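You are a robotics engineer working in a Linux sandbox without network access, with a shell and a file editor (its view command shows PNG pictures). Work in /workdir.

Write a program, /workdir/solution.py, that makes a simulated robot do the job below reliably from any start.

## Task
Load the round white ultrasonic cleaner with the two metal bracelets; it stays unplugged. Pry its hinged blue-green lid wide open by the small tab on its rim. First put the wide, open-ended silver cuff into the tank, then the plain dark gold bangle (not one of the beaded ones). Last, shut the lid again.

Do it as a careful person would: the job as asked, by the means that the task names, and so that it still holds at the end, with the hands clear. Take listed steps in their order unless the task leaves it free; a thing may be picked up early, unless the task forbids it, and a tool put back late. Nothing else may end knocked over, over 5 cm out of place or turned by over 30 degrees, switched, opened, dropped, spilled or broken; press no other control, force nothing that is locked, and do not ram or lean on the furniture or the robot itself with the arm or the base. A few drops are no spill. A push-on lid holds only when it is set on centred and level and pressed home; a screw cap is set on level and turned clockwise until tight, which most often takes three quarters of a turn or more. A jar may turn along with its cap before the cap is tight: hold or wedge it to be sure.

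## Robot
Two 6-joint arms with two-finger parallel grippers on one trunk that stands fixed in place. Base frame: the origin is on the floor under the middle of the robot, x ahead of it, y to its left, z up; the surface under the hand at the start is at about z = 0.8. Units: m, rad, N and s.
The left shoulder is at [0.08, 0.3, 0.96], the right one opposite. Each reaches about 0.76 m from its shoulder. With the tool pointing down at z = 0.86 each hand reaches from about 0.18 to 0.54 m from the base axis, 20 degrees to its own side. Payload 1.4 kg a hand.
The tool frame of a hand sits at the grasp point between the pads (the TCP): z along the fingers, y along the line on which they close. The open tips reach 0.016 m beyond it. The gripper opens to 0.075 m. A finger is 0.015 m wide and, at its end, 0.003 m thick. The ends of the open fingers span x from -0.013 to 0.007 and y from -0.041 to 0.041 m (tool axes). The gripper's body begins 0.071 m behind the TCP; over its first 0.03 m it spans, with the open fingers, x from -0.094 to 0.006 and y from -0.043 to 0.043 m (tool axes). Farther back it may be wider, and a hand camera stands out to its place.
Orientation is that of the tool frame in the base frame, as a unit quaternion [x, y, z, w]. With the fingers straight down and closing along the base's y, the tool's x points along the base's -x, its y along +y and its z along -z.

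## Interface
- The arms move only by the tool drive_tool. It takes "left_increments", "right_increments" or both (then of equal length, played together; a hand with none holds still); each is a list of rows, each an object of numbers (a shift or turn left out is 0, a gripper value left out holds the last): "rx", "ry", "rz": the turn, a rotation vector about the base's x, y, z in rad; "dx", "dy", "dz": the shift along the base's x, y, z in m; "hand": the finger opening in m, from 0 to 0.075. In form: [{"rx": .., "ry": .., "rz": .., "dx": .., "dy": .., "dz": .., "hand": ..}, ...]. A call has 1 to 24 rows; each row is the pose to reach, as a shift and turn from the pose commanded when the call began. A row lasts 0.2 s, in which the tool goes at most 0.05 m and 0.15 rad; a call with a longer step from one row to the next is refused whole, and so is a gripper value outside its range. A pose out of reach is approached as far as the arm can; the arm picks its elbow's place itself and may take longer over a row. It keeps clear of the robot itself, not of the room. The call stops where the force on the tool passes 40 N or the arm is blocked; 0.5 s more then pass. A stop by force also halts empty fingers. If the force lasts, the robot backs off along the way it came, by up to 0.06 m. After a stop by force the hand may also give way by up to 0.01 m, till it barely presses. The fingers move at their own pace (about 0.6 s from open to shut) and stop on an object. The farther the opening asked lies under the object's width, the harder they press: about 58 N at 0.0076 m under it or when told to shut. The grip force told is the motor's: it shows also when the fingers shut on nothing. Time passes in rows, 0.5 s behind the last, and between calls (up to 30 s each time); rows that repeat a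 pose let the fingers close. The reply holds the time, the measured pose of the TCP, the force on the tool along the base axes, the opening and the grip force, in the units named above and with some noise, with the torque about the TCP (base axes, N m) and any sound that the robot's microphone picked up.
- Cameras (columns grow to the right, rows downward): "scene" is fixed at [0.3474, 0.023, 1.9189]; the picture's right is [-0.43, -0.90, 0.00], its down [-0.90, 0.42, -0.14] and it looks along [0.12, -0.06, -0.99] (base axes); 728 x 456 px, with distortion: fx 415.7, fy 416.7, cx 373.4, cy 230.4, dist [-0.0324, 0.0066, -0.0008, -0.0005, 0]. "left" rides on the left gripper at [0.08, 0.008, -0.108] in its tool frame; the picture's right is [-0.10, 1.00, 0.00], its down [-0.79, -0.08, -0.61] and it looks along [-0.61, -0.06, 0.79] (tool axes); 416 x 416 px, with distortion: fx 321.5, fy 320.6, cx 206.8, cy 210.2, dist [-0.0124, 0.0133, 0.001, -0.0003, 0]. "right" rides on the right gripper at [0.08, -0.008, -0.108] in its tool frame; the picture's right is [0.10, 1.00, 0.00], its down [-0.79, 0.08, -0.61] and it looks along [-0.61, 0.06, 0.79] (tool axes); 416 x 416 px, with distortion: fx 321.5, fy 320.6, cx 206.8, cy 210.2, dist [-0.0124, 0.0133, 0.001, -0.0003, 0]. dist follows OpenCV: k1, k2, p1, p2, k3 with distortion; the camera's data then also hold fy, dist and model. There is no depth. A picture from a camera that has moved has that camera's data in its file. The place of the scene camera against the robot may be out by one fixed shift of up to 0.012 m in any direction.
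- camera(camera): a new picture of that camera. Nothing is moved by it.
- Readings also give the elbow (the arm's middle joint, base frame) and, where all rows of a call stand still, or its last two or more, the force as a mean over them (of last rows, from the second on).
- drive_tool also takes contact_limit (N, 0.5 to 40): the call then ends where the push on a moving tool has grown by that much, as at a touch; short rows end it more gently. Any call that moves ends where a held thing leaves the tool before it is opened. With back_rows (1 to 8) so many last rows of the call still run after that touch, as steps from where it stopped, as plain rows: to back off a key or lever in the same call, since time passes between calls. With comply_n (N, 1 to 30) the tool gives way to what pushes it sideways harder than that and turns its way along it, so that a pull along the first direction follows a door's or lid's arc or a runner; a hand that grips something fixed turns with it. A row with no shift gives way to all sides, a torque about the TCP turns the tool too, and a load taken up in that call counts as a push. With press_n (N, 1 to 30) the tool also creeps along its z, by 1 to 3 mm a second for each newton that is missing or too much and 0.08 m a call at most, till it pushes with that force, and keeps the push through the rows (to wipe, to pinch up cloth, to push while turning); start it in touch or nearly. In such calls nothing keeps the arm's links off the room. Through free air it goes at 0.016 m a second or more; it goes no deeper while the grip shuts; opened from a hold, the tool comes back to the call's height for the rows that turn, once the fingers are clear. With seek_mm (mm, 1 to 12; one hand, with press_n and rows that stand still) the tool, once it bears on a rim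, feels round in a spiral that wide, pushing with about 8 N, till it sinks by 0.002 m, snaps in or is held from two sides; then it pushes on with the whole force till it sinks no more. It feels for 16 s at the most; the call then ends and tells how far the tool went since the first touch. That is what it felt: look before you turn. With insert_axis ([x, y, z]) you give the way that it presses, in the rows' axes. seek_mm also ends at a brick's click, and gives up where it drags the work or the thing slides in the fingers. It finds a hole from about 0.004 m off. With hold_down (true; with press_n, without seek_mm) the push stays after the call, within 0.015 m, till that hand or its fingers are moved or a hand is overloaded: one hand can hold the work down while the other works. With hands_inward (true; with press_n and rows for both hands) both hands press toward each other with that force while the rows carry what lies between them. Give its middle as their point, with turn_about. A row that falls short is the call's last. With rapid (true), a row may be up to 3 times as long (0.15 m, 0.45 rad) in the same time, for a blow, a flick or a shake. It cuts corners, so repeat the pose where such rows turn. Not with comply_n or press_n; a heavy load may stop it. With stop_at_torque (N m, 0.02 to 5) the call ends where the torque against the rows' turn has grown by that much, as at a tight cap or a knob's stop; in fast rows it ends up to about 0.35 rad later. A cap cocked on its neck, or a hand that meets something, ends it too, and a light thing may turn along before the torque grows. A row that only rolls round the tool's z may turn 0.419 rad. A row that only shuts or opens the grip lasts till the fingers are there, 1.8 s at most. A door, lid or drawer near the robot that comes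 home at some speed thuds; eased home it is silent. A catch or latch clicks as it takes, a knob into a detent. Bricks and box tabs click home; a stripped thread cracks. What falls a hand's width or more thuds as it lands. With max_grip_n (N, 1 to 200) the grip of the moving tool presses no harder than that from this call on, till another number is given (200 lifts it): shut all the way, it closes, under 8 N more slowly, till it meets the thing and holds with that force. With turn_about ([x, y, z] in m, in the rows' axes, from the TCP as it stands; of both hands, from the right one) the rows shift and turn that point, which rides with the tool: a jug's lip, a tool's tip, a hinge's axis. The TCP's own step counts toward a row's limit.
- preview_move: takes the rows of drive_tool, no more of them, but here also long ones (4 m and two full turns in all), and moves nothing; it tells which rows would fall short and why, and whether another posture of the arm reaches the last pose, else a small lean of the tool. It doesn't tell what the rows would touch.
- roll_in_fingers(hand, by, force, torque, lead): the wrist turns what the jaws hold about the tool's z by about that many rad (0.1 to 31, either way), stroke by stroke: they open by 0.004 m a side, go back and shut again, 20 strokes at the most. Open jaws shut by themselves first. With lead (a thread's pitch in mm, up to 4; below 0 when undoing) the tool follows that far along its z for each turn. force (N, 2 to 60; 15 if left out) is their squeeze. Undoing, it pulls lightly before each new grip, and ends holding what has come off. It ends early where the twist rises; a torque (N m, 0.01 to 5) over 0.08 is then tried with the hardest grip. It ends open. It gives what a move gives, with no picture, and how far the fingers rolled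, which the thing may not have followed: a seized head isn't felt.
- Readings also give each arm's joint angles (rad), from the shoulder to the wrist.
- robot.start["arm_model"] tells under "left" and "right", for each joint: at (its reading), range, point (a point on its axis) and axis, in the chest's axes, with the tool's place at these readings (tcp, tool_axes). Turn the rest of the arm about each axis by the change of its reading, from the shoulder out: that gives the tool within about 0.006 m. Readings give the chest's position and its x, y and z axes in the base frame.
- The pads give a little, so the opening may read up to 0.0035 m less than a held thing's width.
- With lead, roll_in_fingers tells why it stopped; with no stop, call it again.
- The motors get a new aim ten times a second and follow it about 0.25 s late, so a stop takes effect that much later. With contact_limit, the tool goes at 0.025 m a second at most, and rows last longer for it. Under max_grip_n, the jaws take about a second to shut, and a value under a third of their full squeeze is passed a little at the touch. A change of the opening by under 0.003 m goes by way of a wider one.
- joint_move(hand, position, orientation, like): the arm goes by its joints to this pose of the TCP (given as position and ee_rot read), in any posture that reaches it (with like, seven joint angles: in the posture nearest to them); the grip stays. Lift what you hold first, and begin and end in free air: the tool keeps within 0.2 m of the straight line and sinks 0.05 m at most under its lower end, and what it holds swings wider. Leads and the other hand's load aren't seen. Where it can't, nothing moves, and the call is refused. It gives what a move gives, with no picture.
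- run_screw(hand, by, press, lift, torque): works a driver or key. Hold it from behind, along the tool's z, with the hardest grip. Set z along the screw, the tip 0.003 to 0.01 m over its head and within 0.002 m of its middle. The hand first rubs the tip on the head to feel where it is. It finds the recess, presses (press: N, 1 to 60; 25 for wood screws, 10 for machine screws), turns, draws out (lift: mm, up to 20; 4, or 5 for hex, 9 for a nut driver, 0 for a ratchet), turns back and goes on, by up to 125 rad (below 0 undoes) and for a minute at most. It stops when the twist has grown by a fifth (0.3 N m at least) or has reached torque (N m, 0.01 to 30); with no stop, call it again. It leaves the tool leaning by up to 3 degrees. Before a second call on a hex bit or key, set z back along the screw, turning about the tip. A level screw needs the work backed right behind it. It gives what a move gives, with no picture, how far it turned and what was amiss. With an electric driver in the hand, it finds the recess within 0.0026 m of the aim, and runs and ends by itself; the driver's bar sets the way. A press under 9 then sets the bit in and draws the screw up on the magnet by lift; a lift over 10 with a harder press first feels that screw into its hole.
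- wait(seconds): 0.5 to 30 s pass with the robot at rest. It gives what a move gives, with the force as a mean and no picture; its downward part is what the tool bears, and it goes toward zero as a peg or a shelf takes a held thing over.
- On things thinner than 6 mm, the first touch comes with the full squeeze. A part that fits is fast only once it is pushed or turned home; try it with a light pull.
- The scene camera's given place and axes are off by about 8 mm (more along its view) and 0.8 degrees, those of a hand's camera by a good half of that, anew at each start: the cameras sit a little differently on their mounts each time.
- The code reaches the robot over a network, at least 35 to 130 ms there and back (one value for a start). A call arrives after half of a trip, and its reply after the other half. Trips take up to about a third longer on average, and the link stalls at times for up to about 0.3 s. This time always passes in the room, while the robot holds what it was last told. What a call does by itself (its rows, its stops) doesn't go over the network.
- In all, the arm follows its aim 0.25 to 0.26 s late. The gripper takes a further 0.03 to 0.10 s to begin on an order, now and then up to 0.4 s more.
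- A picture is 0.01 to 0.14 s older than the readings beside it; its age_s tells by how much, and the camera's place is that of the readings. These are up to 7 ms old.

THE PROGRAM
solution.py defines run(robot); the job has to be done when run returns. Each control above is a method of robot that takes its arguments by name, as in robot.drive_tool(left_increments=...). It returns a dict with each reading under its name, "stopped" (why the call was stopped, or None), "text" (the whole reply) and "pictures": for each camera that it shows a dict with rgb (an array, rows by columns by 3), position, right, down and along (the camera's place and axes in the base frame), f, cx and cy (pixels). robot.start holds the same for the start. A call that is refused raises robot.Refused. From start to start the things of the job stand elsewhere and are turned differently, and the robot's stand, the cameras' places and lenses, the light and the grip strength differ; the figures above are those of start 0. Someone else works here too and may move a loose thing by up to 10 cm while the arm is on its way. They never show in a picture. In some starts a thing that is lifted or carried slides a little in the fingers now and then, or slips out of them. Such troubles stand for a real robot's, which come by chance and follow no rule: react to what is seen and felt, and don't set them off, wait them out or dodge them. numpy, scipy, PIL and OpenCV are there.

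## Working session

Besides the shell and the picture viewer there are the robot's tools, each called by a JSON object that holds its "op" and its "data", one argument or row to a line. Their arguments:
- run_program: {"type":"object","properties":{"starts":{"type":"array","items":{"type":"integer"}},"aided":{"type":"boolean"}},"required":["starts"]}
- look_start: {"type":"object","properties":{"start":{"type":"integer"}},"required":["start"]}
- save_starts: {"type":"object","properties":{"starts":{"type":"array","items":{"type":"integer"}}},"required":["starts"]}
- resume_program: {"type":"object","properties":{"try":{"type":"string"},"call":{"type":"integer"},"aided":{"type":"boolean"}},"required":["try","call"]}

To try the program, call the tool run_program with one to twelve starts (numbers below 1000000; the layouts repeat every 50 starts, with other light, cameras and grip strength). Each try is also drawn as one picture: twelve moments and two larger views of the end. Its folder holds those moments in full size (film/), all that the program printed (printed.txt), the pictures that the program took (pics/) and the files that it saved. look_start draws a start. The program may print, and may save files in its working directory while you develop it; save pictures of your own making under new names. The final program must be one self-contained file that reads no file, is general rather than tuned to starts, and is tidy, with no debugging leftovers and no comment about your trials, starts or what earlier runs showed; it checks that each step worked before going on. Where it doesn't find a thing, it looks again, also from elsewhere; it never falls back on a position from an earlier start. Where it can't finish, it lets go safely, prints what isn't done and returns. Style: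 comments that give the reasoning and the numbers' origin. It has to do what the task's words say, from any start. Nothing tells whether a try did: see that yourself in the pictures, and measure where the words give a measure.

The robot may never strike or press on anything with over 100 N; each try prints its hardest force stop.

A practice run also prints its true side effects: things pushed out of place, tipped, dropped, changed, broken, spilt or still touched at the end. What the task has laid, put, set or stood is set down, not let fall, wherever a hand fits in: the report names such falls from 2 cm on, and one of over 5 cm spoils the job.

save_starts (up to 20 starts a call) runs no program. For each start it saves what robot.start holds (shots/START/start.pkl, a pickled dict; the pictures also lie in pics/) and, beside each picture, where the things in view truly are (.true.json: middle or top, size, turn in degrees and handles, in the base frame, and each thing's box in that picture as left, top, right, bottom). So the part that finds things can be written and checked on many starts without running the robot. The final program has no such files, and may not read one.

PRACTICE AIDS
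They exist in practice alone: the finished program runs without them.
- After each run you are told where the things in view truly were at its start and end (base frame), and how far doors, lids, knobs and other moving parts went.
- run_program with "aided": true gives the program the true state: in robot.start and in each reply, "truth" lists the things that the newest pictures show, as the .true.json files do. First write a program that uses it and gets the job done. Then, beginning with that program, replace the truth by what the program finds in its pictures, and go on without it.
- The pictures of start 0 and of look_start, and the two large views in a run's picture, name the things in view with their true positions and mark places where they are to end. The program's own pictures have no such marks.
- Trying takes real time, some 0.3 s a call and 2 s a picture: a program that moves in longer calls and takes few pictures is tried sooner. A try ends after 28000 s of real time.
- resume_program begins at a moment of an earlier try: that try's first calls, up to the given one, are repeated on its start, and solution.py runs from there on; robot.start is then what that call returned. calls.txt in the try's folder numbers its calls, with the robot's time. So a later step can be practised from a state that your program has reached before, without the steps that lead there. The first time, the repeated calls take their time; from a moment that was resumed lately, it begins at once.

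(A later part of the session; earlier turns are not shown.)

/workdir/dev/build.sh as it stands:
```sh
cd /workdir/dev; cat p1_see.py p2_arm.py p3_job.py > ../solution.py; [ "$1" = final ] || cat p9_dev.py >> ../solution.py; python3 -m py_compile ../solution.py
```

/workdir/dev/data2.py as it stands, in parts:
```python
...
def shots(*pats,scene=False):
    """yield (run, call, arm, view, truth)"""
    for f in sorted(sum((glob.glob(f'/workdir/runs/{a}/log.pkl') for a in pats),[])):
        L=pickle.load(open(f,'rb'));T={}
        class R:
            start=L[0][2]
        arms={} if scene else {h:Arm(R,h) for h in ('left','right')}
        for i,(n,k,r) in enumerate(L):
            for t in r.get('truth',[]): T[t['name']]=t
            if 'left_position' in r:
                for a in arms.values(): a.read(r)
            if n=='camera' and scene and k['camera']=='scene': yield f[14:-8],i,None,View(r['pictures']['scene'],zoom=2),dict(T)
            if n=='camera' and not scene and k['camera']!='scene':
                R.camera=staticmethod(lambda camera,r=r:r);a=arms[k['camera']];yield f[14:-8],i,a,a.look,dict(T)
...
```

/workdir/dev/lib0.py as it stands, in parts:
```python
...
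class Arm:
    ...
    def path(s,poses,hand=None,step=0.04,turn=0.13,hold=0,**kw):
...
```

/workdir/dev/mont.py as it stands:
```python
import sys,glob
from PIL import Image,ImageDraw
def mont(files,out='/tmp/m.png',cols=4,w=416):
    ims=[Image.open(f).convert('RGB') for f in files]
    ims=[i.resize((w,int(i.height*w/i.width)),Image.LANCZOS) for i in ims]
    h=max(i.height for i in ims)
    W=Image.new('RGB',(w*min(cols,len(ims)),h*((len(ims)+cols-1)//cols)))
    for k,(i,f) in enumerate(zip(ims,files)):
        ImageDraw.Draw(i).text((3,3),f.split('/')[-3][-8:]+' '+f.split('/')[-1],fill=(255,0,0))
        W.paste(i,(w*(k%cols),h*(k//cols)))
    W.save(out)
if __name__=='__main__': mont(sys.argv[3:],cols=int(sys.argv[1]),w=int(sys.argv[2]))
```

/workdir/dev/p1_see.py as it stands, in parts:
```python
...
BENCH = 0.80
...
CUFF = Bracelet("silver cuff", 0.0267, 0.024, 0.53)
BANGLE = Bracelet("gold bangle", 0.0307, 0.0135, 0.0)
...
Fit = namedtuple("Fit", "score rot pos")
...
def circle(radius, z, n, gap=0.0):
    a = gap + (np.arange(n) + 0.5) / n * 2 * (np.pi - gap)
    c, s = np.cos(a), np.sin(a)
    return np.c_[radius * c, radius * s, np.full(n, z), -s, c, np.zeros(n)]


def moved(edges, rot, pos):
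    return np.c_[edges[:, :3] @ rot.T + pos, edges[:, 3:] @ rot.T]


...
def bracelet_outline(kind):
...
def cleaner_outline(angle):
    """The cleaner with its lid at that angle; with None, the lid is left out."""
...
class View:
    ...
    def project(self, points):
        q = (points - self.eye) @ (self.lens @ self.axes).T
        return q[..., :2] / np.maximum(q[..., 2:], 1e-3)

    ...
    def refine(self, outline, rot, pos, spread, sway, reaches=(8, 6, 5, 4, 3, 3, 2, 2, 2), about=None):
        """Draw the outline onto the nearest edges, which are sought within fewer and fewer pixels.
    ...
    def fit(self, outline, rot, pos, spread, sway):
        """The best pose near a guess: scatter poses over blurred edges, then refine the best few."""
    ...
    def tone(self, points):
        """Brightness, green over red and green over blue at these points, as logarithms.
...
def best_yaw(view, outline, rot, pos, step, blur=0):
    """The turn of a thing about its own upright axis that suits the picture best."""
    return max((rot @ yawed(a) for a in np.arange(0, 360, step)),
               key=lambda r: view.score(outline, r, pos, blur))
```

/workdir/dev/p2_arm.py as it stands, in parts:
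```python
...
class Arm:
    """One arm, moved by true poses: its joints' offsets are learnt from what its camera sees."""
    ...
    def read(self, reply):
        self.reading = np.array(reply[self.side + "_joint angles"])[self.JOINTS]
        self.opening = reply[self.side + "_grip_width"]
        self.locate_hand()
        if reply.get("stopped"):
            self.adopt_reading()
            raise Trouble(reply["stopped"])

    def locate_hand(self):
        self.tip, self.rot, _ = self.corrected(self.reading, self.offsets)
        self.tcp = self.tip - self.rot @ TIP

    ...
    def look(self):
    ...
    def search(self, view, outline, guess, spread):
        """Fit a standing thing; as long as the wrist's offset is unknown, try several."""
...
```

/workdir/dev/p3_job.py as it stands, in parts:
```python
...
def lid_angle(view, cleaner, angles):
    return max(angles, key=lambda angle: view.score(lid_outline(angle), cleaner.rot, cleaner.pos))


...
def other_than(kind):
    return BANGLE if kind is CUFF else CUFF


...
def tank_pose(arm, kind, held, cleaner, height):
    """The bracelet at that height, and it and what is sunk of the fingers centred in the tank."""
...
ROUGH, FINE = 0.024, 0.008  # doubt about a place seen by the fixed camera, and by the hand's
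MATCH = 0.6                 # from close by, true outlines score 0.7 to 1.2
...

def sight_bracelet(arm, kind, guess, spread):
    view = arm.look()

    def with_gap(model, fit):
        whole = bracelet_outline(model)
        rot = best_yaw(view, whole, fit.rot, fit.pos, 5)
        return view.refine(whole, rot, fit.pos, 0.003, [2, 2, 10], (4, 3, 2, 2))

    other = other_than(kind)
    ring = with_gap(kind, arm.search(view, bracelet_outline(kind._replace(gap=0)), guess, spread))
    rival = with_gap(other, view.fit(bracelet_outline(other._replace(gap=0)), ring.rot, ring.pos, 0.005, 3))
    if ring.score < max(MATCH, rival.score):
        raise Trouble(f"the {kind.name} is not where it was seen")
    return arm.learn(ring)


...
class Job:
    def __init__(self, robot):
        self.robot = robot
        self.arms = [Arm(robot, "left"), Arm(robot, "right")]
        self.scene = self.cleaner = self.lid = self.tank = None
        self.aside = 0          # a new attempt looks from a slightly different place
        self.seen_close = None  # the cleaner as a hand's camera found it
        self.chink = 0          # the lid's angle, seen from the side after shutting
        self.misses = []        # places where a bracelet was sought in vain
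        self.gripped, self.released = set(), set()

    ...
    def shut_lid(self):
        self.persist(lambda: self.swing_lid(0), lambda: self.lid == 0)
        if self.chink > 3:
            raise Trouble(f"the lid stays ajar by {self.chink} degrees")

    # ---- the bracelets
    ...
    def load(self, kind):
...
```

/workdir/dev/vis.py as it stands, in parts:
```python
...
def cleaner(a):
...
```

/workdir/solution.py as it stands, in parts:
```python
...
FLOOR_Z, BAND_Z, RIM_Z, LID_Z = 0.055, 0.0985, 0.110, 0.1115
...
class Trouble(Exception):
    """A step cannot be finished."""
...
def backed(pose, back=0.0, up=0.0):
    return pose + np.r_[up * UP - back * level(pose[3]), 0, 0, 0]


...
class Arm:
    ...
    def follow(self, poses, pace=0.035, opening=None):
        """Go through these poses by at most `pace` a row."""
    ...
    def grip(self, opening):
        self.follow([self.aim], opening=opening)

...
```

```bash
cd /workdir; python3 dev/audit.py '028*'; grep -vE "rest" runs/028_start168/trace.txt | sed -n 20,62p | cut -c1-170; tail -8 runs/028_start227/trace.txt | cut -c1-150; python3 dev/mont.py 3 520 $(ls runs/028_start227/fit*.jpg | tail -1) $(ls runs/028_start227/pics/*right.png | tail -1) $(ls runs/028_start168/pics/*scene.png | sed -n 4p)
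```

```text
153 [23 -4 67] [ 12 -13  79] mv0 sG2/1/t1 sR1/-4/t7 gG2/8/t14 gR5/-19/t26 dz -7.0 c0.87 b0.86 m1.06 l1.17 r-0.1,1.1 l-0.8,-0.3
168 [ 9 15 67] [  6 -10  73] mv0 sG1/1/t3 sR0/0/t180 sG3/1/t178 sR5/-8/t164 gG14/3/t4 sR2/-6/t166 dz -10.0 c0.78 b0.93 m1.1 l1.12 l2.2,-1.3 r2.2,-4.6
171 [16  2 67] [ 4 -8 73] mv0 sG3/2/t4 sR1/-2/t5 gG1/3/t5 sR1/0/t0 dz -5.0 c0.91 b0.89 m1.05 l1.17 l-4.9,-0.6 r1.2,0.5
206 [ 8 17 67] [ 1 -5 77] mv0 sG4/1/t2 sR1/-6/t15 gG6/4/t6 sR0/0/t0 dz -11.0 c0.81 b1.0 m1.09 l1.13 l-0.8,-0.1 r-2.4,-2.
212 [10 17 67] [ 5 -9 77] mv0 sG4/1/t2 sR1/-4/t10 gG3/2/t3 sR0/0/t0 dz -11.0 c0.9 b0.92 m1.14 l1.18 l-3.6,0.6 r1.1,0.5
221 [14  0 67] [  6 -10  73] mv0 sG4/1/t3 sR0/-2/t4 gG3/5/t8 sR1/0/t0 dz -7.0 c0.85 b0.93 m0.88 l1.22 l-5.,-0.6 r1.4,1.2
227 [10 14 67] [ 6 -7 77] mv0 sG3/4/t8 sR0/-4/t9 gG2/7/t11 gR2/-12/t18 dz -8.0 c0.82 b0.96 m1.01 l1.17 r-2.5,-1.9 l0.8,-3.2
61 [ 2 13 67] [ 7 -7 77] mv0 sG2/1/t1 sR1/-4/t8 gG3/3/t5 gR4/-13/t16 dz -6.0 c0.85 b0.94 m1.12 l1.25 r4.4,-4.8 l1.2,-1.3
l aim [0.2  0.5  0.97] [55.  0.  0.] err [-3.  0. -4.] w 0.05  | lid 94.0   
   cam 17 scene  | lid 94.0   
   survey 93 0.9742237994882921 [0.60998925 0.05488496 0.8       ]
r aim [ 0.591 -0.227  0.872] [11. 30.  0.] err [3. 1. 2.] w 0.04  | lid 94.0   
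   cam 20 right  | lid 94.0   
   FIT 7 bracelet 0.68 [ 7.2  3.6 24.4] [ 2.9 -4.  -0.2]
   FIT 8 bracelet 0.75 [-1.4 -1.3  3.7] [ 1.1 -0.3  0. ]
   FIT 9 bracelet 0.72 [ -7.9  -5.8 -14.3] [0.6 4.1 0.2]
   FIT 10 bracelet 0.5 [6.9 3.6 2.8] [-0.8  1.5  0. ]
   learn r [ 0.   0.   0.   2.1  0.1 -2. ] [ 0.6153 -0.1974  0.8025] 168.9 0.93
r aim [ 0.609 -0.226  0.85 ] [10. 30.  0.] err [-0. -0.  1.] w 0.04  | lid 94.0   
   cam 23 right  | lid 94.0   
   FIT 11 bracelet 0.77 [ 0.2 -2.9  0.7] [0.9 0.3 0. ]
   FIT 12 bracelet 0.51 [7.4 3.9 3.1] [-0.9  0.7  0. ]
   learn r [ 0.   0.1  0.   2.1  0.2 -2.6] [ 0.6163 -0.2014  0.8024] 169.3 0.94
r aim [ 0.625 -0.227  0.838] [10. 30.  0.] err [-1.  1.  4.] w 0.04  | lid 94.0   
r aim [ 0.625 -0.227  0.81 ] [10. 30.  0.] err [-1. -1.  1.] w 0.04  | lid 94.0   
r aim [ 0.625 -0.227  0.81 ] [10. 30.  0.] err [-0. -0. -0.] w 0.0041  | lid 94.0  s[0.616, -0.199, 0.813]171.0/3 
r aim [ 0.625 -0.227  0.835] [10. 30.  0.] err [ -3.  -1. -10.] w 0.0041  | lid 94.0  s[0.614, -0.201, 0.828]171.0/4 
   cam 30 right  | lid 94.0   
   FIT 13 bracelet 1.09 [-2.3  1.3  1.7] [6.3 0.4 0.2]
   !! 31 ['heard: thud', 'stopped in row 15 (right hand): the held thing left the tool; the commanded pose is now the measured one']
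r aim [ 0.2  -0.5   0.97] [-55.   0.   0.] err [ 0.  0. -6.] w 0.0  | lid 94.0  s[0.574, -0.123, 0.812]-178.0/180 
   cam 33 scene  | lid 94.0   
   survey 93 0.9737483056835867 [0.60998925 0.05488496 0.8       ]
   tank 0.011622843
r aim [ 0.553 -0.153  0.884] [20. 30.  0.] err [-2. -3.  0.] w 0.04  | lid 94.0   
   cam 36 right  | lid 94.0   
   FIT 14 bracelet 0.85 [-4.5 -2.2  2.8] [0.7 0.7 0. ]
   FIT 15 bracelet 0.48 [7.  5.  1.6] [-0.9  1.6  0. ]
   learn r [ 0.   0.1  0.   2.   0.3 -3.1] [ 0.5706 -0.1211  0.8028] -177.3 0.99
r aim [ 0.569 -0.15   0.85 ] [19. 30.  0.] err [-2. -1. -0.] w 0.04  | lid 94.0   
   cam 39 right  | lid 94.0   
   FIT 16 bracelet 0.79 [ 0.2 -1.2  1.1] [0.5 0.3 0. ]
   FIT 17 bracelet 0.45 [7.1 5.5 2.9] [-1.   0.3  0. ]
   learn r [ 0.   0.1  0.   2.1  0.4 -3.6] [ 0.5714 -0.123   0.8032] -177.4 0.97
r aim [ 0.584 -0.147  0.838] [19. 30.  0.] err [-1. -1.  0.] w 0.04  | lid 94.0   
r aim [ 0.584 -0.147  0.81 ] [19. 30.  0.] err [-2. -0. -0.] w 0.04  | lid 94.0   
r aim [ 0.584 -0.147  0.81 ] [19. 30.  0.] err [-2. -0. -1.] w 0.0044  | lid 94.0  s[0.571, -0.122, 0.813]-173.0/178 
r aim [ 0.584 -0.147  0.835] [19. 30.  0.] err [-3. -0. -7.] w 0.0044  | lid 94.0  s[0.57, -0.122, 0.831]-173.0/178 
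   cam 46 right  | lid 94.0  s[0.57, -0.122, 0.832]-173.0/178 
   FIT 18 bracelet 1.13 [-2.7  0.1  1.3] [4.2 1.2 4.7]
r aim [0.62 0.03 0.98] [33. 52.  0.] err [ 1. -2. -5.] w 0.0044  | lid 94.0  s[0.604, 0.048, 0.976]-160.0/159 
r aim [ 0.484 -0.049  0.917] [ 24.  76. -90.] err [-1. -1. -2.] w 0.0499  | lid -0.0   
r aim [ 0.413 -0.081  0.937] [ 24.  76. -90.] err [-0.  1.  1.] w 0.0499  | lid -0.0   
   rest [-0.  0.  1.]
   cam 79 right  | lid -0.0   
   FIT 25 cleaner 0.71 [-1.9 -2.3  4.1] [ 0.7 -2.7 -2.8]
r aim [ 0.2  -0.5   0.97] [-55.   0.   0.] err [-0. -0. -1.] w 0.0499  | lid -0.0   
   cam 82 scene  | lid -0.0   
   survey 0 0.6037971188165132 [ 0.60235569 -0.05534723  0.8       ]
```

View /tmp/m.png

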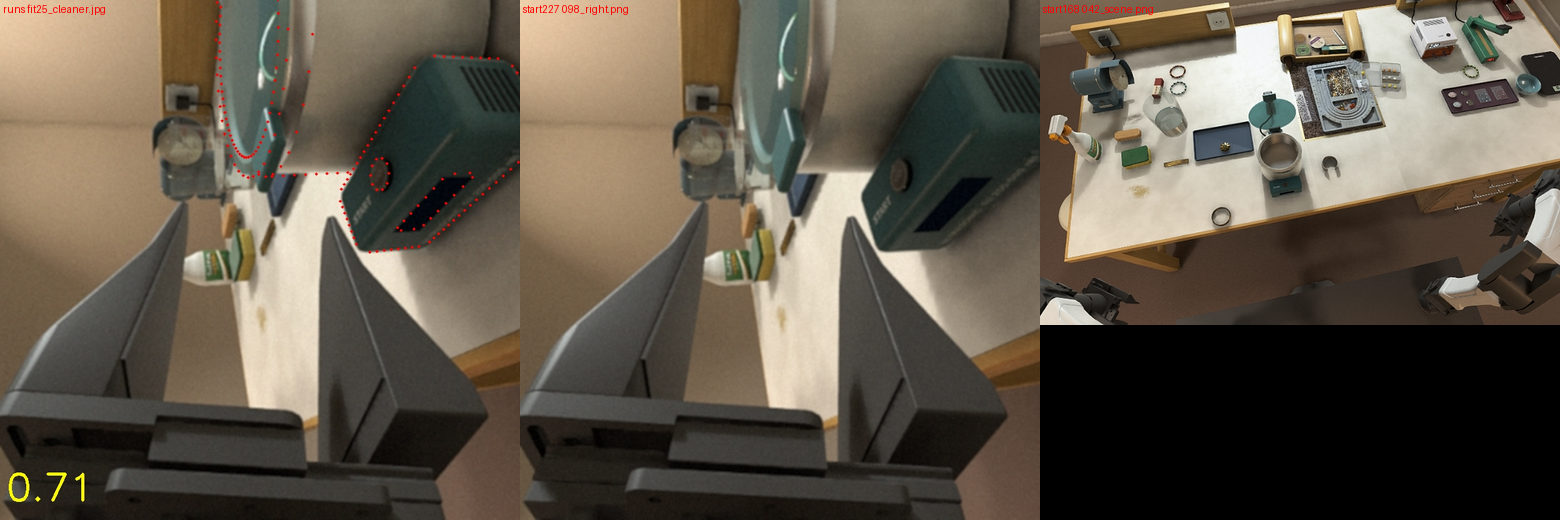

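```bash
cd /workdir/dev; cat > t7.py <<'E'
from data2 import *
for f in sorted(sum((glob.glob(f'/workdir/runs/{a}/log.pkl') for a in sys.argv[1:]),[])):
    L=pickle.load(open(f,'rb'));T={}
    class R: start=L[0][2]
    for n,k,r in L:
        for t in r.get('truth',[]): T[t['name']]=t
    i=max(i for i,(n,k,r) in enumerate(L) if n=='camera' and k['camera']!='scene')
    a=Arm(R,L[i][1]['camera']);a.read([r for n,k,r in L[:i+1] if 'left_position' in r][-1])
    import re
    m=re.findall(r'learn %s \[(.*?)\] \[(.*?)\]'%a.side[0],open(f.replace('log.pkl','trace.txt')).read())[-1]
    a.offsets=np.radians(np.array(m[0].split(),float));a.locate_hand()
    R.camera=staticmethod(lambda camera:L[i][2]);v=a.look();c=Fit(1,np.eye(3),np.array(m[1].split(),float))
    print(f[14:-8],np.array([v.fit(cleaner_outline(x),c.rot,c.pos,0.016,3).score for x in (0,6,12,20)]).round(2))
E
export OMP_NUM_THREADS=1; python3 t7.py '020*' > /tmp/a & python3 t7.py '028*' '021*'; wait; cat /tmp/a
```

```text
021_start22 [0.88 0.67 0.66 0.63]
021_start23 [0.86 0.65 0.59 0.64]
021_start56 [0.91 0.68 0.64 0.65]
021_start62 [0.88 0.71 0.68 0.65]
021_start73 [0.94 0.66 0.53 0.66]
021_start79 [0.88 0.66 0.63 0.64]
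028_start153 [0.91 0.66 0.5  0.61]
028_start168 [0.93 0.72 0.71 0.54]
028_start171 [0.96 0.7  0.61 0.69]
028_start206 [0.87 0.67 0.66 0.55]
028_start212 [0.98 0.74 0.75 0.68]
028_start221 [0.91 0.67 0.53 0.61]
028_start227 [0.87 0.58 0.6  0.61]
028_start61 [0.98 0.73 0.51 0.62]
020_start21 [0.89 0.63 0.51 0.66]
020_start22 [0.93 0.68 0.61 0.64]
020_start23 [0.83 0.66 0.59 0.61]
020_start24 [0.89 0.68 0.61 0.63]
020_start25 [0.91 0.62 0.5  0.61]
020_start26 [0.94 0.7  0.5  0.63]
020_start27 [0.86 0.64 0.67 0.65]
020_start28 [0.91 0.61 0.52 0.6 ]
020_start29 [0.9  0.57 0.56 0.6 ]
020_start4 [0.93 0.7  0.57 0.63]
```

```bash
cd /workdir/dev; python3 - <<'E'
s=open('p3_job.py').read()
s=s.replace('''            view = arm.look()
            body = view.fit(cleaner_outline(None), cleaner.rot, cleaner.pos, 2 * FINE, 3)
            self.chink = lid_angle(view, body, range(30)) if body.score > MATCH else 0
''','''            self.ajar = sight_chink(arm.look(), cleaner)
''')
s=s.replace('''        self.chink = 0          # the lid's angle, seen from the side after shutting
''','''        self.ajar = False       # as seen from the side after shutting
''')
s=s.replace('''        if self.chink > 3:
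            raise Trouble(f"the lid stays ajar by {self.chink} degrees")
''','''        if self.ajar:
            raise Trouble("something keeps the lid ajar, and it is not to be forced")
''')
s=s.replace('''def sight_bracelet(''','''def sight_chink(view, cleaner):
    """Whether a slightly raised lid suits a side view better than a shut one."""
    shut, *raised = (view.fit(cleaner_outline(angle), cleaner.rot, cleaner.pos, 2 * FINE, 3).score
                     for angle in (0, 6, 12, 20))
    return max(raised) > max(shut, MATCH)


def sight_bracelet(''')
open('p3_job.py','w').write(s)
E
cat > hook_drop.py <<'E'
_carry = Job.carry_in
_dropped = set()
def _drop(self, arm, kind, held):
    if kind in _dropped: return _carry(self, arm, kind, held)
    _dropped.add(kind)
    hover = backed(tank_pose(arm, kind, held, self.cleaner, RIM_Z + 0.04), 0.012)
    lifted = backed(arm.aim, up=hover[2] - arm.aim[2])
    u = (abs(arm.tip[0]) * 1e5) % 1
    print('drop', kind.name[0], round(u, 2), end=' ')
    arm.follow([lifted, lifted + u * (hover - lifted)], 0.03)
    arm.grip(0.02)
    raise Trouble('dropped')
Job.carry_in = _drop
E
sh build.sh; cat hook_drop.py >> ../solution.py
```

```text
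(no output)
```

{"op": "run_program", "data": {
  "starts": [100,101,102,103,104,105,106,107],
  "aided": true
}}

```text
start 100: the program ran to its end; ended at 370 s after 176 calls; force stops 0; side effects: tarnished cuff was dropped, not set down; silver cuff was let fall 13 cm into its place; picture: runs/029_start100/film.png
truly, at the start (base frame, m): cleaner lid middle [0.559, 0.0, 0.916], turned to -0.0 degrees (shut 0.0, open 100.0); silver cuff middle [0.56, -0.232, 0.812], turned 33.0 degrees; gold bangle middle [0.407, 0.184, 0.806], turned 55.0 degrees; plain brass bar middle [0.645, 0.38, 0.803], turned -90.0 degrees; flower brooch middle [0.672, 0.195, 0.81], turned -90.0 degrees; cleaner start key middle [0.459, 0.0, 0.854], slid to -0.0 (shut 0.0, open 0.002); repair tray middle [0.7, 0.2, 0.807], turned -90.0 degrees; ultrasonic cleaner middle [0.543, 0.0, 0.855], turned -90.0 degrees; flower glass bead middle [0.744, -0.296, 0.808], turned 18.0 degrees; foil glass bead middle [0.747, -0.282, 0.809], turned -98.0 degrees; flat oval glass bead middle [0.755, -0.325, 0.807], turned -38.0 degrees; heart bead middle [0.756, -0.269, 0.806], turned -82.0 degrees; sponge middle [0.69, 0.52, 0.816]; bronze coin bead middle [0.764, -0.285, 0.806], turned -115.0 degrees; faceted crystal bead middle [0.771, -0.329, 0.809], turned -100.0 degrees; packet of two rings middle [0.786, -0.411, 0.817], turned -138.0 degrees
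truly, at the end (base frame, m): cleaner lid middle [0.676, -0.017, 0.997], turned to 105.0 degrees (shut 0.0, open 100.0); silver cuff middle [0.536, -0.154, 0.826], turned 22.0 degrees; cleaner tank top [0.572, 0.003, 0.855], turned -101.0 degrees; gold bangle middle [0.407, 0.184, 0.806], turned 55.0 degrees
truly, parts that move: cleaner lid turns from 0 (shut) to 100 (open) degrees: -0 at the start, -0 to 105 on the way, 105 at the end; cleaner start key slides from 0 (shut) to 2 (open) mm: -0 at the start, -0 to -0 on the way, -0 at the end
L0 L95 drop s 0.18 !! 32 ['heard: thud']
Looking again: dropped.
L95 t0.011 Looking again: the silver cuff is not where it was seen.
L95 t0.011 Looking again: the silver cuff is not where it was seen.
L95 t0.011 Looking again: the silver cuff is not where it was seen.
L95 t0.011 Looking again: the silver cuff is not where it was seen.
L95 t0.011 Looking again: the silver cuff is not where it was seen.
L95 t0.011 Looking again: the silver cuff is not where it was seen.
L95 t0.011 Looking again: the silver cuff is not where it was seen.
L85 t0.038 Giving up: eight attempts failed. Not done: put the silver cuff in, put the gold bangle in, shut the lid.

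start 101: the program ran to its end; ended at 167 s after 92 calls; force stops 0; side effects: grimy bangle was dropped, not set down; gold bangle was let fall 7 cm into its place; picture: runs/029_start101/film.png
truly, at the start (base frame, m): cleaner lid middle [0.509, 0.0, 0.916], turned to -0.0 degrees (shut 0.0, open 100.0); silver cuff middle [0.473, -0.258, 0.812], turned -49.0 degrees; gold bangle middle [0.463, 0.187, 0.806], turned -13.0 degrees; plain brass bar middle [0.595, 0.38, 0.803], turned -90.0 degrees; flower brooch middle [0.622, 0.195, 0.81], turned -90.0 degrees; repair tray middle [0.65, 0.2, 0.807], turned -90.0 degrees; cleaner start key middle [0.409, 0.0, 0.854], slid to -0.0 (shut 0.0, open 0.002); flower glass bead middle [0.694, -0.296, 0.808], turned 18.0 degrees; foil glass bead middle [0.697, -0.282, 0.809], turned -98.0 degrees; ultrasonic cleaner middle [0.493, 0.0, 0.855], turned -90.0 degrees; flat oval glass bead middle [0.705, -0.325, 0.807], turned -38.0 degrees; heart bead middle [0.706, -0.269, 0.806], turned -82.0 degrees; bronze coin bead middle [0.714, -0.285, 0.806], turned -115.0 degrees; small heart bead middle [0.717, -0.299, 0.809], turned -20.0 degrees; faceted crystal bead middle [0.721, -0.329, 0.809], turned -100.0 degrees; packet of two rings middle [0.736, -0.411, 0.817], turned -138.0 degrees
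truly, at the end (base frame, m): cleaner lid middle [0.509, 0.0, 0.916], turned to -0.0 degrees (shut 0.0, open 100.0)
truly, parts that move: cleaner lid turns from 0 (shut) to 100 (open) degrees: -0 at the start, -0 to 95.5 on the way, -0 at the end; cleaner start key slides from 0 (shut) to 2 (open) mm: -0 at the start, -0 to -0 on the way, -0 at the end
L0 L96 drop s 0.32 !! 32 ['heard: thud']
Looking again: dropped.
L96 t0.025 L96 t0.083 drop g 0.9 Looking again: dropped.
L96 t0.190 L0 Both bracelets are in the tank and the lid is shut.

start 102: the program ran to its end; ended at 230 s after 128 calls; force stops 0; side effects: none; picture: runs/029_start102/film.png
truly, at the start (base frame, m): cleaner lid middle [0.509, 0.05, 0.916], turned to -0.0 degrees (shut 0.0, open 100.0); silver cuff middle [0.366, -0.157, 0.812], turned -147.0 degrees; gold bangle middle [0.364, 0.19, 0.806], turned -30.0 degrees; flower brooch middle [0.622, 0.245, 0.81], turned -90.0 degrees; cleaner start key middle [0.409, 0.05, 0.854], slid to -0.0 (shut 0.0, open 0.002); repair tray middle [0.65, 0.25, 0.807], turned -90.0 degrees; ultrasonic cleaner middle [0.493, 0.05, 0.855], turned -90.0 degrees; head pin middle [0.689, -0.25, 0.814], turned 100.0 degrees; flower glass bead middle [0.694, -0.246, 0.808], turned 18.0 degrees; foil glass bead middle [0.697, -0.232, 0.809], turned -98.0 degrees; flat oval glass bead middle [0.705, -0.275, 0.807], turned -38.0 degrees; bronze coin bead middle [0.714, -0.235, 0.806], turned -115.0 degrees; faceted crystal bead middle [0.721, -0.279, 0.809], turned -100.0 degrees; small heart bead middle [0.717, -0.249, 0.809], turned -20.0 degrees; spiral bead middle [0.726, -0.237, 0.806], turned -90.0 degrees; packet of two rings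 middle [0.736, -0.361, 0.817], turned -138.0 degrees
truly, at the end (base frame, m): cleaner lid middle [0.509, 0.05, 0.916], turned to -0.0 degrees (shut 0.0, open 100.0); plain brass bar middle [0.595, 0.43, 0.803], turned -90.0 degrees
truly, parts that move: cleaner lid turns from 0 (shut) to 100 (open) degrees: -0 at the start, -0 to 93.2 on the way, -0 at the end; cleaner start key slides from 0 (shut) to 2 (open) mm: -0 at the start, -0 to -0 on the way, -0 at the end
L0 L93 Looking again: the silver cuff is not where it was seen.
L93 drop s 0.68 !! 42 ['heard: thud']
Looking again: dropped.
L93 t0.013 L93 t0.124 drop g 0.15 !! 85 ['heard: thud']
Looking again: dropped.
L93 t0.015 L93 t0.159 L0 Both bracelets are in the tank and the lid is shut.

start 103: the program ran to its end; ended at 226 s after 120 calls; force stops 0; side effects: none; picture: runs/029_start103/film.png
truly, at the start (base frame, m): cleaner lid middle [0.609, -0.05, 0.916], turned to -0.0 degrees (shut 0.0, open 100.0); silver cuff middle [0.616, -0.274, 0.812], turned -128.0 degrees; gold bangle middle [0.52, 0.165, 0.806], turned -30.0 degrees; cleaner start key middle [0.509, -0.05, 0.854], slid to -0.0 (shut 0.0, open 0.002); plain brass bar middle [0.695, 0.33, 0.803], turned -90.0 degrees; ultrasonic cleaner middle [0.593, -0.05, 0.855], turned -90.0 degrees; flower brooch middle [0.722, 0.145, 0.81], turned -90.0 degrees; sponge middle [0.74, 0.47, 0.816]; repair tray middle [0.75, 0.15, 0.807], turned -90.0 degrees; flower glass bead middle [0.794, -0.346, 0.808], turned 18.0 degrees; foil glass bead middle [0.797, -0.332, 0.809], turned -98.0 degrees; heart bead middle [0.806, -0.319, 0.806], turned -82.0 degrees; flat oval glass bead middle [0.805, -0.375, 0.807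], turned -38.0 degrees; bronze coin bead middle [0.814, -0.335, 0.806], turned -115.0 degrees; small heart bead middle [0.817, -0.349, 0.809], turned -20.0 degrees; faceted crystal bead middle [0.821, -0.379, 0.809], turned -100.0 degrees
truly, at the end (base frame, m): cleaner lid middle [0.609, -0.05, 0.916], turned to -0.0 degrees (shut 0.0, open 100.0); silver cuff middle [0.621, -0.033, 0.867], turned -136.0 degrees; gold bangle middle [0.617, -0.067, 0.873], turned -37.0 degrees
truly, parts that move: cleaner lid turns from 0 (shut) to 100 (open) degrees: -0 at the start, -0 to 95.3 on the way, -0 at the end; cleaner start key slides from 0 (shut) to 2 (open) mm: -0 at the start, -0 to -0 on the way, -0 at the end
L0 L94 drop s 0.52 !! 32 ['heard: thud']
Looking again: dropped.
L94 t0.025 L95 t0.061 drop g 0.62 Looking again: dropped.
L95 t0.029 L94 t0.131 !! 115 ['heard: thud']
L0 Both bracelets are in the tank and the lid is shut.

start 104: the program ran to its end; ended at 317 s after 166 calls; force stops 0; side effects: tarnished cuff was dropped, not set down; silver cuff was let fall 7 cm into its place; picture: runs/029_start104/film.png
truly, at the start (base frame, m): cleaner lid middle [0.559, 0.0, 0.916], turned to -0.0 degrees (shut 0.0, open 100.0); silver cuff middle [0.408, -0.134, 0.812], turned -49.0 degrees; gold bangle middle [0.554, 0.22, 0.806], turned 99.0 degrees; plain brass bar middle [0.645, 0.38, 0.803], turned -90.0 degrees; flower brooch middle [0.672, 0.195, 0.81], turned -90.0 degrees; cleaner start key middle [0.459, 0.0, 0.854], slid to -0.0 (shut 0.0, open 0.002); repair tray middle [0.7, 0.2, 0.807], turned -90.0 degrees; ultrasonic cleaner middle [0.543, 0.0, 0.855], turned -90.0 degrees; head pin middle [0.739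, -0.3, 0.814], turned 100.0 degrees; flower glass bead middle [0.744, -0.296, 0.808], turned 18.0 degrees; foil glass bead middle [0.747, -0.282, 0.809], turned -98.0 degrees; flat oval glass bead middle [0.755, -0.325, 0.807], turned -38.0 degrees; heart bead middle [0.756, -0.269, 0.806], turned -82.0 degrees; sponge middle [0.69, 0.52, 0.816]; bronze coin bead middle [0.764, -0.285, 0.806], turned -115.0 degrees; small heart bead middle [0.767, -0.299, 0.809], turned -20.0 degrees
truly, at the end (base frame, m): cleaner lid middle [0.651, 0.0, 1.0], turned to 94.4 degrees (shut 0.0, open 100.0); silver cuff middle [0.518, -0.051, 0.886], turned -126.0 degrees; cleaner tank top [0.56, 0.0, 0.855], turned -90.0 degrees; gold bangle middle [0.508, 0.289, 0.806], turned 96.0 degrees
truly, parts that move: cleaner lid turns from 0 (shut) to 100 (open) degrees: -0 at the start, -0 to 94.4 on the way, 94.4 at the end; cleaner start key slides from 0 (shut) to 2 (open) mm: -0 at the start, -0 to -0 on the way, -0 at the end
L0 L94 drop s 0.76 Looking again: dropped.
L94 t0.042 Looking again: the silver cuff is not where it was seen.
L94 t0.043 Looking again: the silver cuff is not where it was seen.
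L94 t0.044 Looking again: the silver cuff is not in the hand.
L94 t0.042 Looking again: the silver cuff is not where it was seen.
L94 t0.042 Looking again: the silver cuff is not where it was seen.
L94 t0.042 Looking again: the silver cuff is not where it was seen.
L94 t0.043 Looking again: the silver cuff is not where it was seen.
L94 t0.044 Giving up: eight attempts failed. Not done: put the silver cuff in, put the gold bangle in, shut the lid.

start 105: the program ran to its end; ended at 175 s after 94 calls; force stops 0; side effects: tarnished cuff was dropped, not set down; silver cuff was let fall 8 cm into its place; picture: runs/029_start105/film.png
truly, at the start (base frame, m): cleaner lid middle [0.559, -0.05, 0.916], turned to -0.0 degrees (shut 0.0, open 100.0); silver cuff middle [0.41, -0.309, 0.812], turned -46.0 degrees; gold bangle middle [0.572, 0.231, 0.806], turned -105.0 degrees; cleaner start key middle [0.459, -0.05, 0.854], slid to -0.0 (shut 0.0, open 0.002); plain brass bar middle [0.645, 0.33, 0.803], turned -90.0 degrees; ultrasonic cleaner middle [0.543, -0.05, 0.855], turned -90.0 degrees; flower brooch middle [0.672, 0.145, 0.81], turned -90.0 degrees; sponge middle [0.69, 0.47, 0.816]; repair tray middle [0.7, 0.15, 0.807], turned -90.0 degrees; flower glass bead middle [0.744, -0.346, 0.808], turned 18.0 degrees; foil glass bead middle [0.747, -0.332, 0.809], turned -98.0 degrees; heart bead middle [0.756, -0.319, 0.806], turned -82.0 degrees; flat oval glass bead middle [0.755, -0.375, 0.807], turned -38.0 degrees; bronze coin bead middle [0.764, -0.335, 0.806], turned -115.0 degrees; faceted crystal bead middle [0.771, -0.379, 0.809], turned -100.0 degrees; water jug middle [0.82, 0.33, 0.872], turned 0.0 degrees
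truly, at the end (base frame, m): cleaner lid middle [0.559, -0.05, 0.916], turned to -0.0 degrees (shut 0.0, open 100.0); silver cuff middle [0.55, -0.082, 0.867], turned -19.0 degrees; gold bangle middle [0.565, -0.064, 0.873], turned 159.0 degrees
truly, parts that move: cleaner lid turns from 0 (shut) to 100 (open) degrees: -0 at the start, -0 to 95.4 on the way, -0 at the end; cleaner start key slides from 0 (shut) to 2 (open) mm: -0 at the start, -0 to -0 on the way, -0 at the end; glue remover spray trigger turns from 0 (shut) to 20 (open) degrees: -0 at the start, -0 to -0 on the way, -0 at the end
L0 L96 drop s 0.95 Looking again: dropped.
L96 t0.104 drop g 0.62 !! 51 ['heard: thud']
Looking again: dropped.
L96 t0.023 L96 t0.325 !! 88 ['heard: thud']
L0 Both bracelets are in the tank and the lid is shut.

start 106: the program ran to its end; ended at 252 s after 128 calls; force stops 0; side effects: none; picture: runs/029_start106/film.png
truly, at the start (base frame, m): cleaner lid middle [0.609, 0.0, 0.916], turned to -0.0 degrees (shut 0.0, open 100.0); silver cuff middle [0.495, -0.266, 0.812], turned 14.0 degrees; gold bangle middle [0.633, 0.187, 0.806], turned -175.0 degrees; plain brass bar middle [0.695, 0.38, 0.803], turned -90.0 degrees; flower brooch middle [0.722, 0.195, 0.81], turned -90.0 degrees; ultrasonic cleaner middle [0.593, 0.0, 0.855], turned -90.0 degrees; repair tray middle [0.75, 0.2, 0.807], turned -90.0 degrees; flower glass bead middle [0.794, -0.296, 0.808], turned 18.0 degrees; foil glass bead middle [0.797, -0.282, 0.809], turned -98.0 degrees; flat oval glass bead middle [0.805, -0.325, 0.807], turned -38.0 degrees; heart bead middle [0.806, -0.269, 0.806], turned -82.0 degrees; bronze coin bead middle [0.814, -0.285,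 0.806], turned -115.0 degrees; small heart bead middle [0.817, -0.299, 0.809], turned -20.0 degrees; faceted crystal bead middle [0.821, -0.329, 0.809], turned -100.0 degrees; spiral bead middle [0.826, -0.287, 0.806], turned -90.0 degrees
truly, at the end (base frame, m): cleaner lid middle [0.609, 0.0, 0.916], turned to -0.0 degrees (shut 0.0, open 100.0)
truly, parts that move: cleaner lid turns from 0 (shut) to 100 (open) degrees: -0 at the start, -0 to 95 on the way, -0 at the end; cleaner start key slides from 0 (shut) to 2 (open) mm: -0 at the start, -0 to -0 on the way, -0 at the end
L0 L95 drop s 0.54 !! 32 ['heard: thud']
Looking again: dropped.
L95 t0.018 L95 t0.045 Looking again: the gold bangle is not where it was seen.
L95 drop g 0.62 !! 84 ['heard: thud']
Looking again: dropped.
L95 t0.018 L95 t0.194 !! 122 ['heard: thud']
L0 Both bracelets are in the tank and the lid is shut.

start 107: the program ran to its end; ended at 310 s after 150 calls; force stops 1, the hardest at 40 N; side effects: tarnished cuff was dropped, not set down; silver cuff was let fall 5 cm into its place; picture: runs/029_start107/film.png
truly, at the start (base frame, m): cleaner lid middle [0.509, 0.0, 0.916], turned to -0.0 degrees (shut 0.0, open 100.0); silver cuff middle [0.502, -0.145, 0.812], turned 151.0 degrees; gold bangle middle [0.476, 0.141, 0.806], turned 113.0 degrees; plain brass bar middle [0.595, 0.38, 0.803], turned -90.0 degrees; flower brooch middle [0.622, 0.195, 0.81], turned -90.0 degrees; repair tray middle [0.65, 0.2, 0.807], turned -90.0 degrees; cleaner start key middle [0.409, 0.0, 0.854], slid to -0.0 (shut 0.0, open 0.002); flower glass bead middle [0.694, -0.296, 0.808], turned 18.0 degrees; foil glass bead middle [0.697, -0.282, 0.809], turned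 -98.0 degrees; flat oval glass bead middle [0.705, -0.325, 0.807], turned -38.0 degrees; ultrasonic cleaner middle [0.493, 0.0, 0.855], turned -90.0 degrees; heart bead middle [0.706, -0.269, 0.806], turned -82.0 degrees; bronze coin bead middle [0.714, -0.285, 0.806], turned -115.0 degrees; sponge middle [0.64, 0.52, 0.816]; small heart bead middle [0.717, -0.299, 0.809], turned -20.0 degrees; faceted crystal bead middle [0.721, -0.329, 0.809], turned -100.0 degrees
truly, at the end (base frame, m): cleaner lid middle [0.601, 0.0, 1.0], turned to 94.6 degrees (shut 0.0, open 100.0); silver cuff middle [0.492, -0.067, 0.887], turned 64.0 degrees; cleaner tank top [0.51, 0.0, 0.855], turned -90.0 degrees; gold bangle middle [0.476, 0.141, 0.806], turned 113.0 degrees; plain brass bar middle [0.595, 0.38, 0.803], turned -90.0 degrees
truly, parts that move: cleaner lid turns from 0 (shut) to 100 (open) degrees: -0 at the start, -0 to 94.6 on the way, 94.6 at the end; cleaner start key slides from 0 (shut) to 2 (open) mm: -0 at the start, -0 to -0 on the way, -0 at the end; glue remover spray trigger turns from 0 (shut) to 20 (open) degrees: -0 at the start, -0 to -0 on the way, -0 at the end; polisher power key slides from 0 (shut) to 2 (open) mm: -0 at the start, -0 to -0 on the way, -0 at the end; felt polishing wheel turns from -3600 (shut) to 3600 (open) degrees: -3600 at the start, -3600 to -3600 on the way, -3600 at the end
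L0 L94 drop s 0.51 Looking again: dropped.
L94 t0.042 Looking again: the silver cuff is not where it was seen.
L94 t0.042 Looking again: the silver cuff is not where it was seen.
L94 t0.040 Looking again: the silver cuff is not where it was seen.
L94 t0.041 Looking again: the silver cuff is not where it was seen.
L94 t0.043 Looking again: the silver cuff is not where it was seen.
L94 t0.041 Looking again: the silver cuff is not where it was seen.
L94 t0.042 !! 148 ['stopped in row 1 (left hand): the force on the tool passed its limit at 40 N (the readings are from after the stop); the commanded pose is now the m
Looking again: stopped in row 1 (left hand): the force on the tool passed its limit at 40 N (the readings are from after the stop); the commanded pose is now the measured one.
L94 t0.040 Giving up: eight attempts failed. Not done: put the silver cuff in, put the gold bangle in, shut the lid.
```

```bash
cd /workdir; for n in 100 104 107; do echo $n; grep -E "aim.* w 0.04|FIT.*brac" runs/029_start$n/trace.txt | grep aim | grep -v "0.97\]" | tail -n +6 | cut -c1-75; done; grep -B12 -m1 "w 0.0 " runs/029_start104/trace.txt | grep -E "FIT|learn"; python3 - <<'E'
import sys;sys.path.insert(0,'dev')
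from data2 import *
ims=[]
for n in (100,104,107):
    S=list(shots(f'029_start{n}',scene=True));_,i,_,v,T=S[2]
    u=v.project(np.array(T['silver cuff']['centre']));ims.append(cv2.resize(cv2.getRectSubPix(v.rgb,(260,260),(float(u[0]),float(u[1]))),None,fx=1.6,fy=1.6));print(T['silver cuff'])
cv2.imwrite('/tmp/m.png',np.hstack(ims)[...,::-1])
E
```

```text
100
l aim [0.379 0.215 0.896] [-20.  30.   0.] err [ 1.  2. -1.] w 0.04  | lid 
l aim [0.379 0.214 0.872] [-20.  30.   0.] err [ 1. -2. -1.] w 0.04  | lid 
l aim [0.656 0.075 0.884] [-54.  50.   0.] err [ 2.  2. -1.] w 0.04  | lid 
l aim [0.695 0.07  0.861] [-37.  44.   0.] err [-3. -1.  3.] w 0.0401  | li
l aim [0.698 0.071 0.858] [-37.  44.   0.] err [-2. -3.  4.] w 0.04  | lid 
104
r aim [ 0.392 -0.172  0.872] [25. 30.  0.] err [-3.  1. -3.] w 0.0401  | li
r aim [ 0.384 -0.119  0.846] [25. 30.  0.] err [-2.  0. -1.] w 0.0401  | li
r aim [ 0.399 -0.111  0.835] [25. 30.  0.] err [-2.  1. -2.] w 0.0401  | li
r aim [ 0.399 -0.111  0.807] [25. 30.  0.] err [-2.  0. -2.] w 0.0401  | li
l aim [0.507 0.253 0.885] [-9. 30.  0.] err [-0.  0. -1.] w 0.0401  | lid 9
l aim [0.526 0.256 0.851] [-9. 30.  0.] err [-1. -1.  0.] w 0.0401  | lid 9
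l aim [0.5   0.296 0.896] [-4. 30.  0.] err [-2.  1. -1.] w 0.0401  | lid 9
l aim [0.5   0.304 0.873] [-3. 30.  0.] err [ 0. -0. -0.] w 0.0401  | lid 9
l aim [0.467 0.32  0.857] [-1. 30.  0.] err [-2. -0. -1.] w 0.0401  | lid 9
l aim [0.489 0.322 0.839] [-1. 30.  0.] err [-2.  1. -1.] w 0.0401  | lid 9
l aim [0.489 0.322 0.811] [-1. 30.  0.] err [-0.  0.  1.] w 0.0401  | lid 9
107
l aim [0.463 0.174 0.896] [-21.  30.   0.] err [ 1.  1. -2.] w 0.0401  | li
l aim [0.463 0.173 0.872] [-21.  30.   0.] err [-2.  1. -1.] w 0.0401  | li
l aim [0.463 0.173 0.884] [-21.  30.   0.] err [-1.  0. -2.] w 0.0401  | li
l aim [0.261 0.368 0.896] [12. 30.  0.] err [ 1. -2. 22.] w 0.0401  | lid 9
l aim [0.628 0.497 0.872] [32. 37.  0.] err [-7. 21. 12.] w 0.0401  | lid 9
l aim [0.675 0.547 0.866] [35. 37.  0.] err [-3. 18. 18.] w 0.0401  | lid 9
l aim [0.677 0.535 0.854] [35. 37.  0.] err [-6. 20. 12.] w 0.0401  | lid 9
   learn l [ 0.   0.1  0.1  9.4 -0.1  1.2] [0.4779 0.2933 0.8097] -122.0 0.92
   FIT 26 bracelet 0.89 [  1.2   2.3 -11.5] [0.9 4.3 0. ]
   FIT 27 bracelet 0.64 [ 1.9 -0.5  5.6] [-0.8 -4.8 -0. ]
   learn l [ 0.  -0.2 -0.1  8.  -0.2  1.8] [0.4842 0.2951 0.8039] -117.7 0.85
{'name': 'silver cuff', 'centre': [0.536, -0.154, 0.826], 'size': [0.055, 0.057, 0.024], 'yaw': 22.0, 'tilt': 90, 'foot_top_z': [0.791, 0.861]}
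{'name': 'silver cuff', 'centre': [0.518, -0.051, 0.886], 'size': [0.055, 0.057, 0.024], 'yaw': -126.0, 'tilt': 90, 'foot_top_z': [0.851, 0.922]}
{'name': 'silver cuff', 'centre': [0.492, -0.067, 0.887], 'size': [0.055, 0.057, 0.024], 'yaw': 64.0, 'tilt': 91, 'foot_top_z': [0.853, 0.921]}
```

View /tmp/m.png

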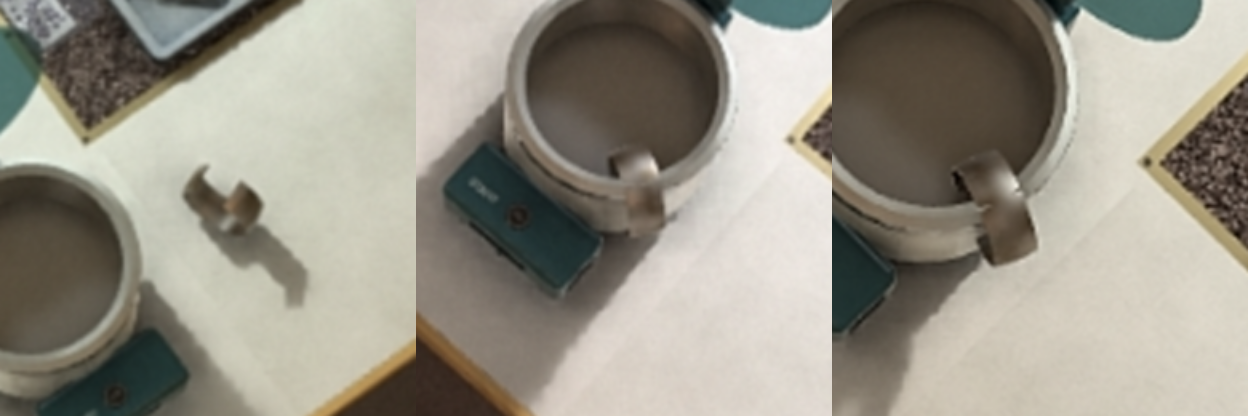

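```bash
cd /workdir/dev; cat > t8.py <<'E'
from data2 import *
rng=np.random.default_rng(1);out=[]
for run,i,a,look,T in shots(*sys.argv[2:]):
    if abs(a.opening-.04)>.002 or a.tip[2]>.92: continue
    k=min((CUFF,BANGLE),key=lambda k:np.linalg.norm((a.tip-T[k.name]['centre'])[:2]));t=T[k.name]
    if np.linalg.norm((a.tip-t['centre'])[:2])>.075 or t['tilt']%180>5: continue
    v=look();g=Fit(1,np.eye(3),np.r_[t['centre'][:2]+rng.normal(size=2)*.008,BENCH]);s=[]
    for m in(k,other_than(k)):
        f=a.search(v,bracelet_outline(m._replace(gap=0)),g,ROUGH);w=bracelet_outline(m)
        f=v.refine(w,best_yaw(v,w,f.rot,f.pos,5),f.pos,0.003,[2,2,10],(4,3,2,2))
        if m is k:
            p=moved(np.vstack([circle(k.radius,z*k.height,48,k.gap*1.2) for z in(.3,.5,.7)]),f.rot,f.pos)[:,:3];tn=np.median(v.tone(p),0)
        s.append(f.score)
    print(run,i,k.name[0],*np.round(s,2),*tn.round(2),file=open(sys.argv[1],'a'))
E
export OMP_NUM_THREADS=1; sed -i 's/for a in arms.values(): a.read(r)/for a in arms.values(): a.read(dict(r,stopped=None))/' data2.py; rm -f /tmp/a /tmp/b; python3 t8.py /tmp/a '029*' '021*' & python3 t8.py /tmp/b '028*' '020*'; wait; cat /tmp/a /tmp/b > /tmp/c; wc -l /tmp/c; awk '{print $4-$5,$0}' /tmp/c | sort -n | head -8; for k in s g; do for c in 4 5 6 7 8; do awk -v k=$k -v c=$c '$3==k{print $c}' /tmp/c | sort -n | awk '{a[NR]=$1}END{printf "%s/%s/%s/%s/%s  ", a[1],a[3],a[int(NR/2)],a[NR-2],a[NR]}'; done; echo; done;  cd ..; python3 dev/mont.py 3 480 runs/029_start104/fit2{4,6,7}*
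```

```text
163 /tmp/c
-0.01 021_start62 23 s 0.79 0.8 -0.68 0.04 -0.02
0.02 029_start104 44 g 1.06 1.04 -1.05 -0.31 0.49
0.11 020_start21 20 s 0.9 0.79 -1.02 -0.22 0.2
0.12 028_start171 22 s 0.9 0.78 -0.93 -0.19 0.18
0.18 029_start106 67 g 1.15 0.97 -1.12 -0.27 0.32
0.19 020_start27 20 s 0.91 0.72 -1.09 -0.21 0.19
0.2 028_start227 23 s 0.82 0.62 -1.07 -0.22 0.2
0.21 020_start29 20 s 0.9 0.69 -1.12 -0.21 0.2
0.79/0.85/0.95/1.09/1.11  0.37/0.38/0.56/0.78/0.8  -1.31/-1.12/-0.93/-0.74/-0.68  -0.25/-0.24/-0.18/-0.15/0.04  -0.02/0.14/0.17/0.21/0.23  
1.0/1.02/1.14/1.19/1.2  0.67/0.68/0.78/0.94/1.04  -1.34/-1.33/-1.13/-1.03/-1.02  -0.43/-0.39/-0.32/-0.27/-0.27  0.32/0.4/0.46/0.55/0.57  
```

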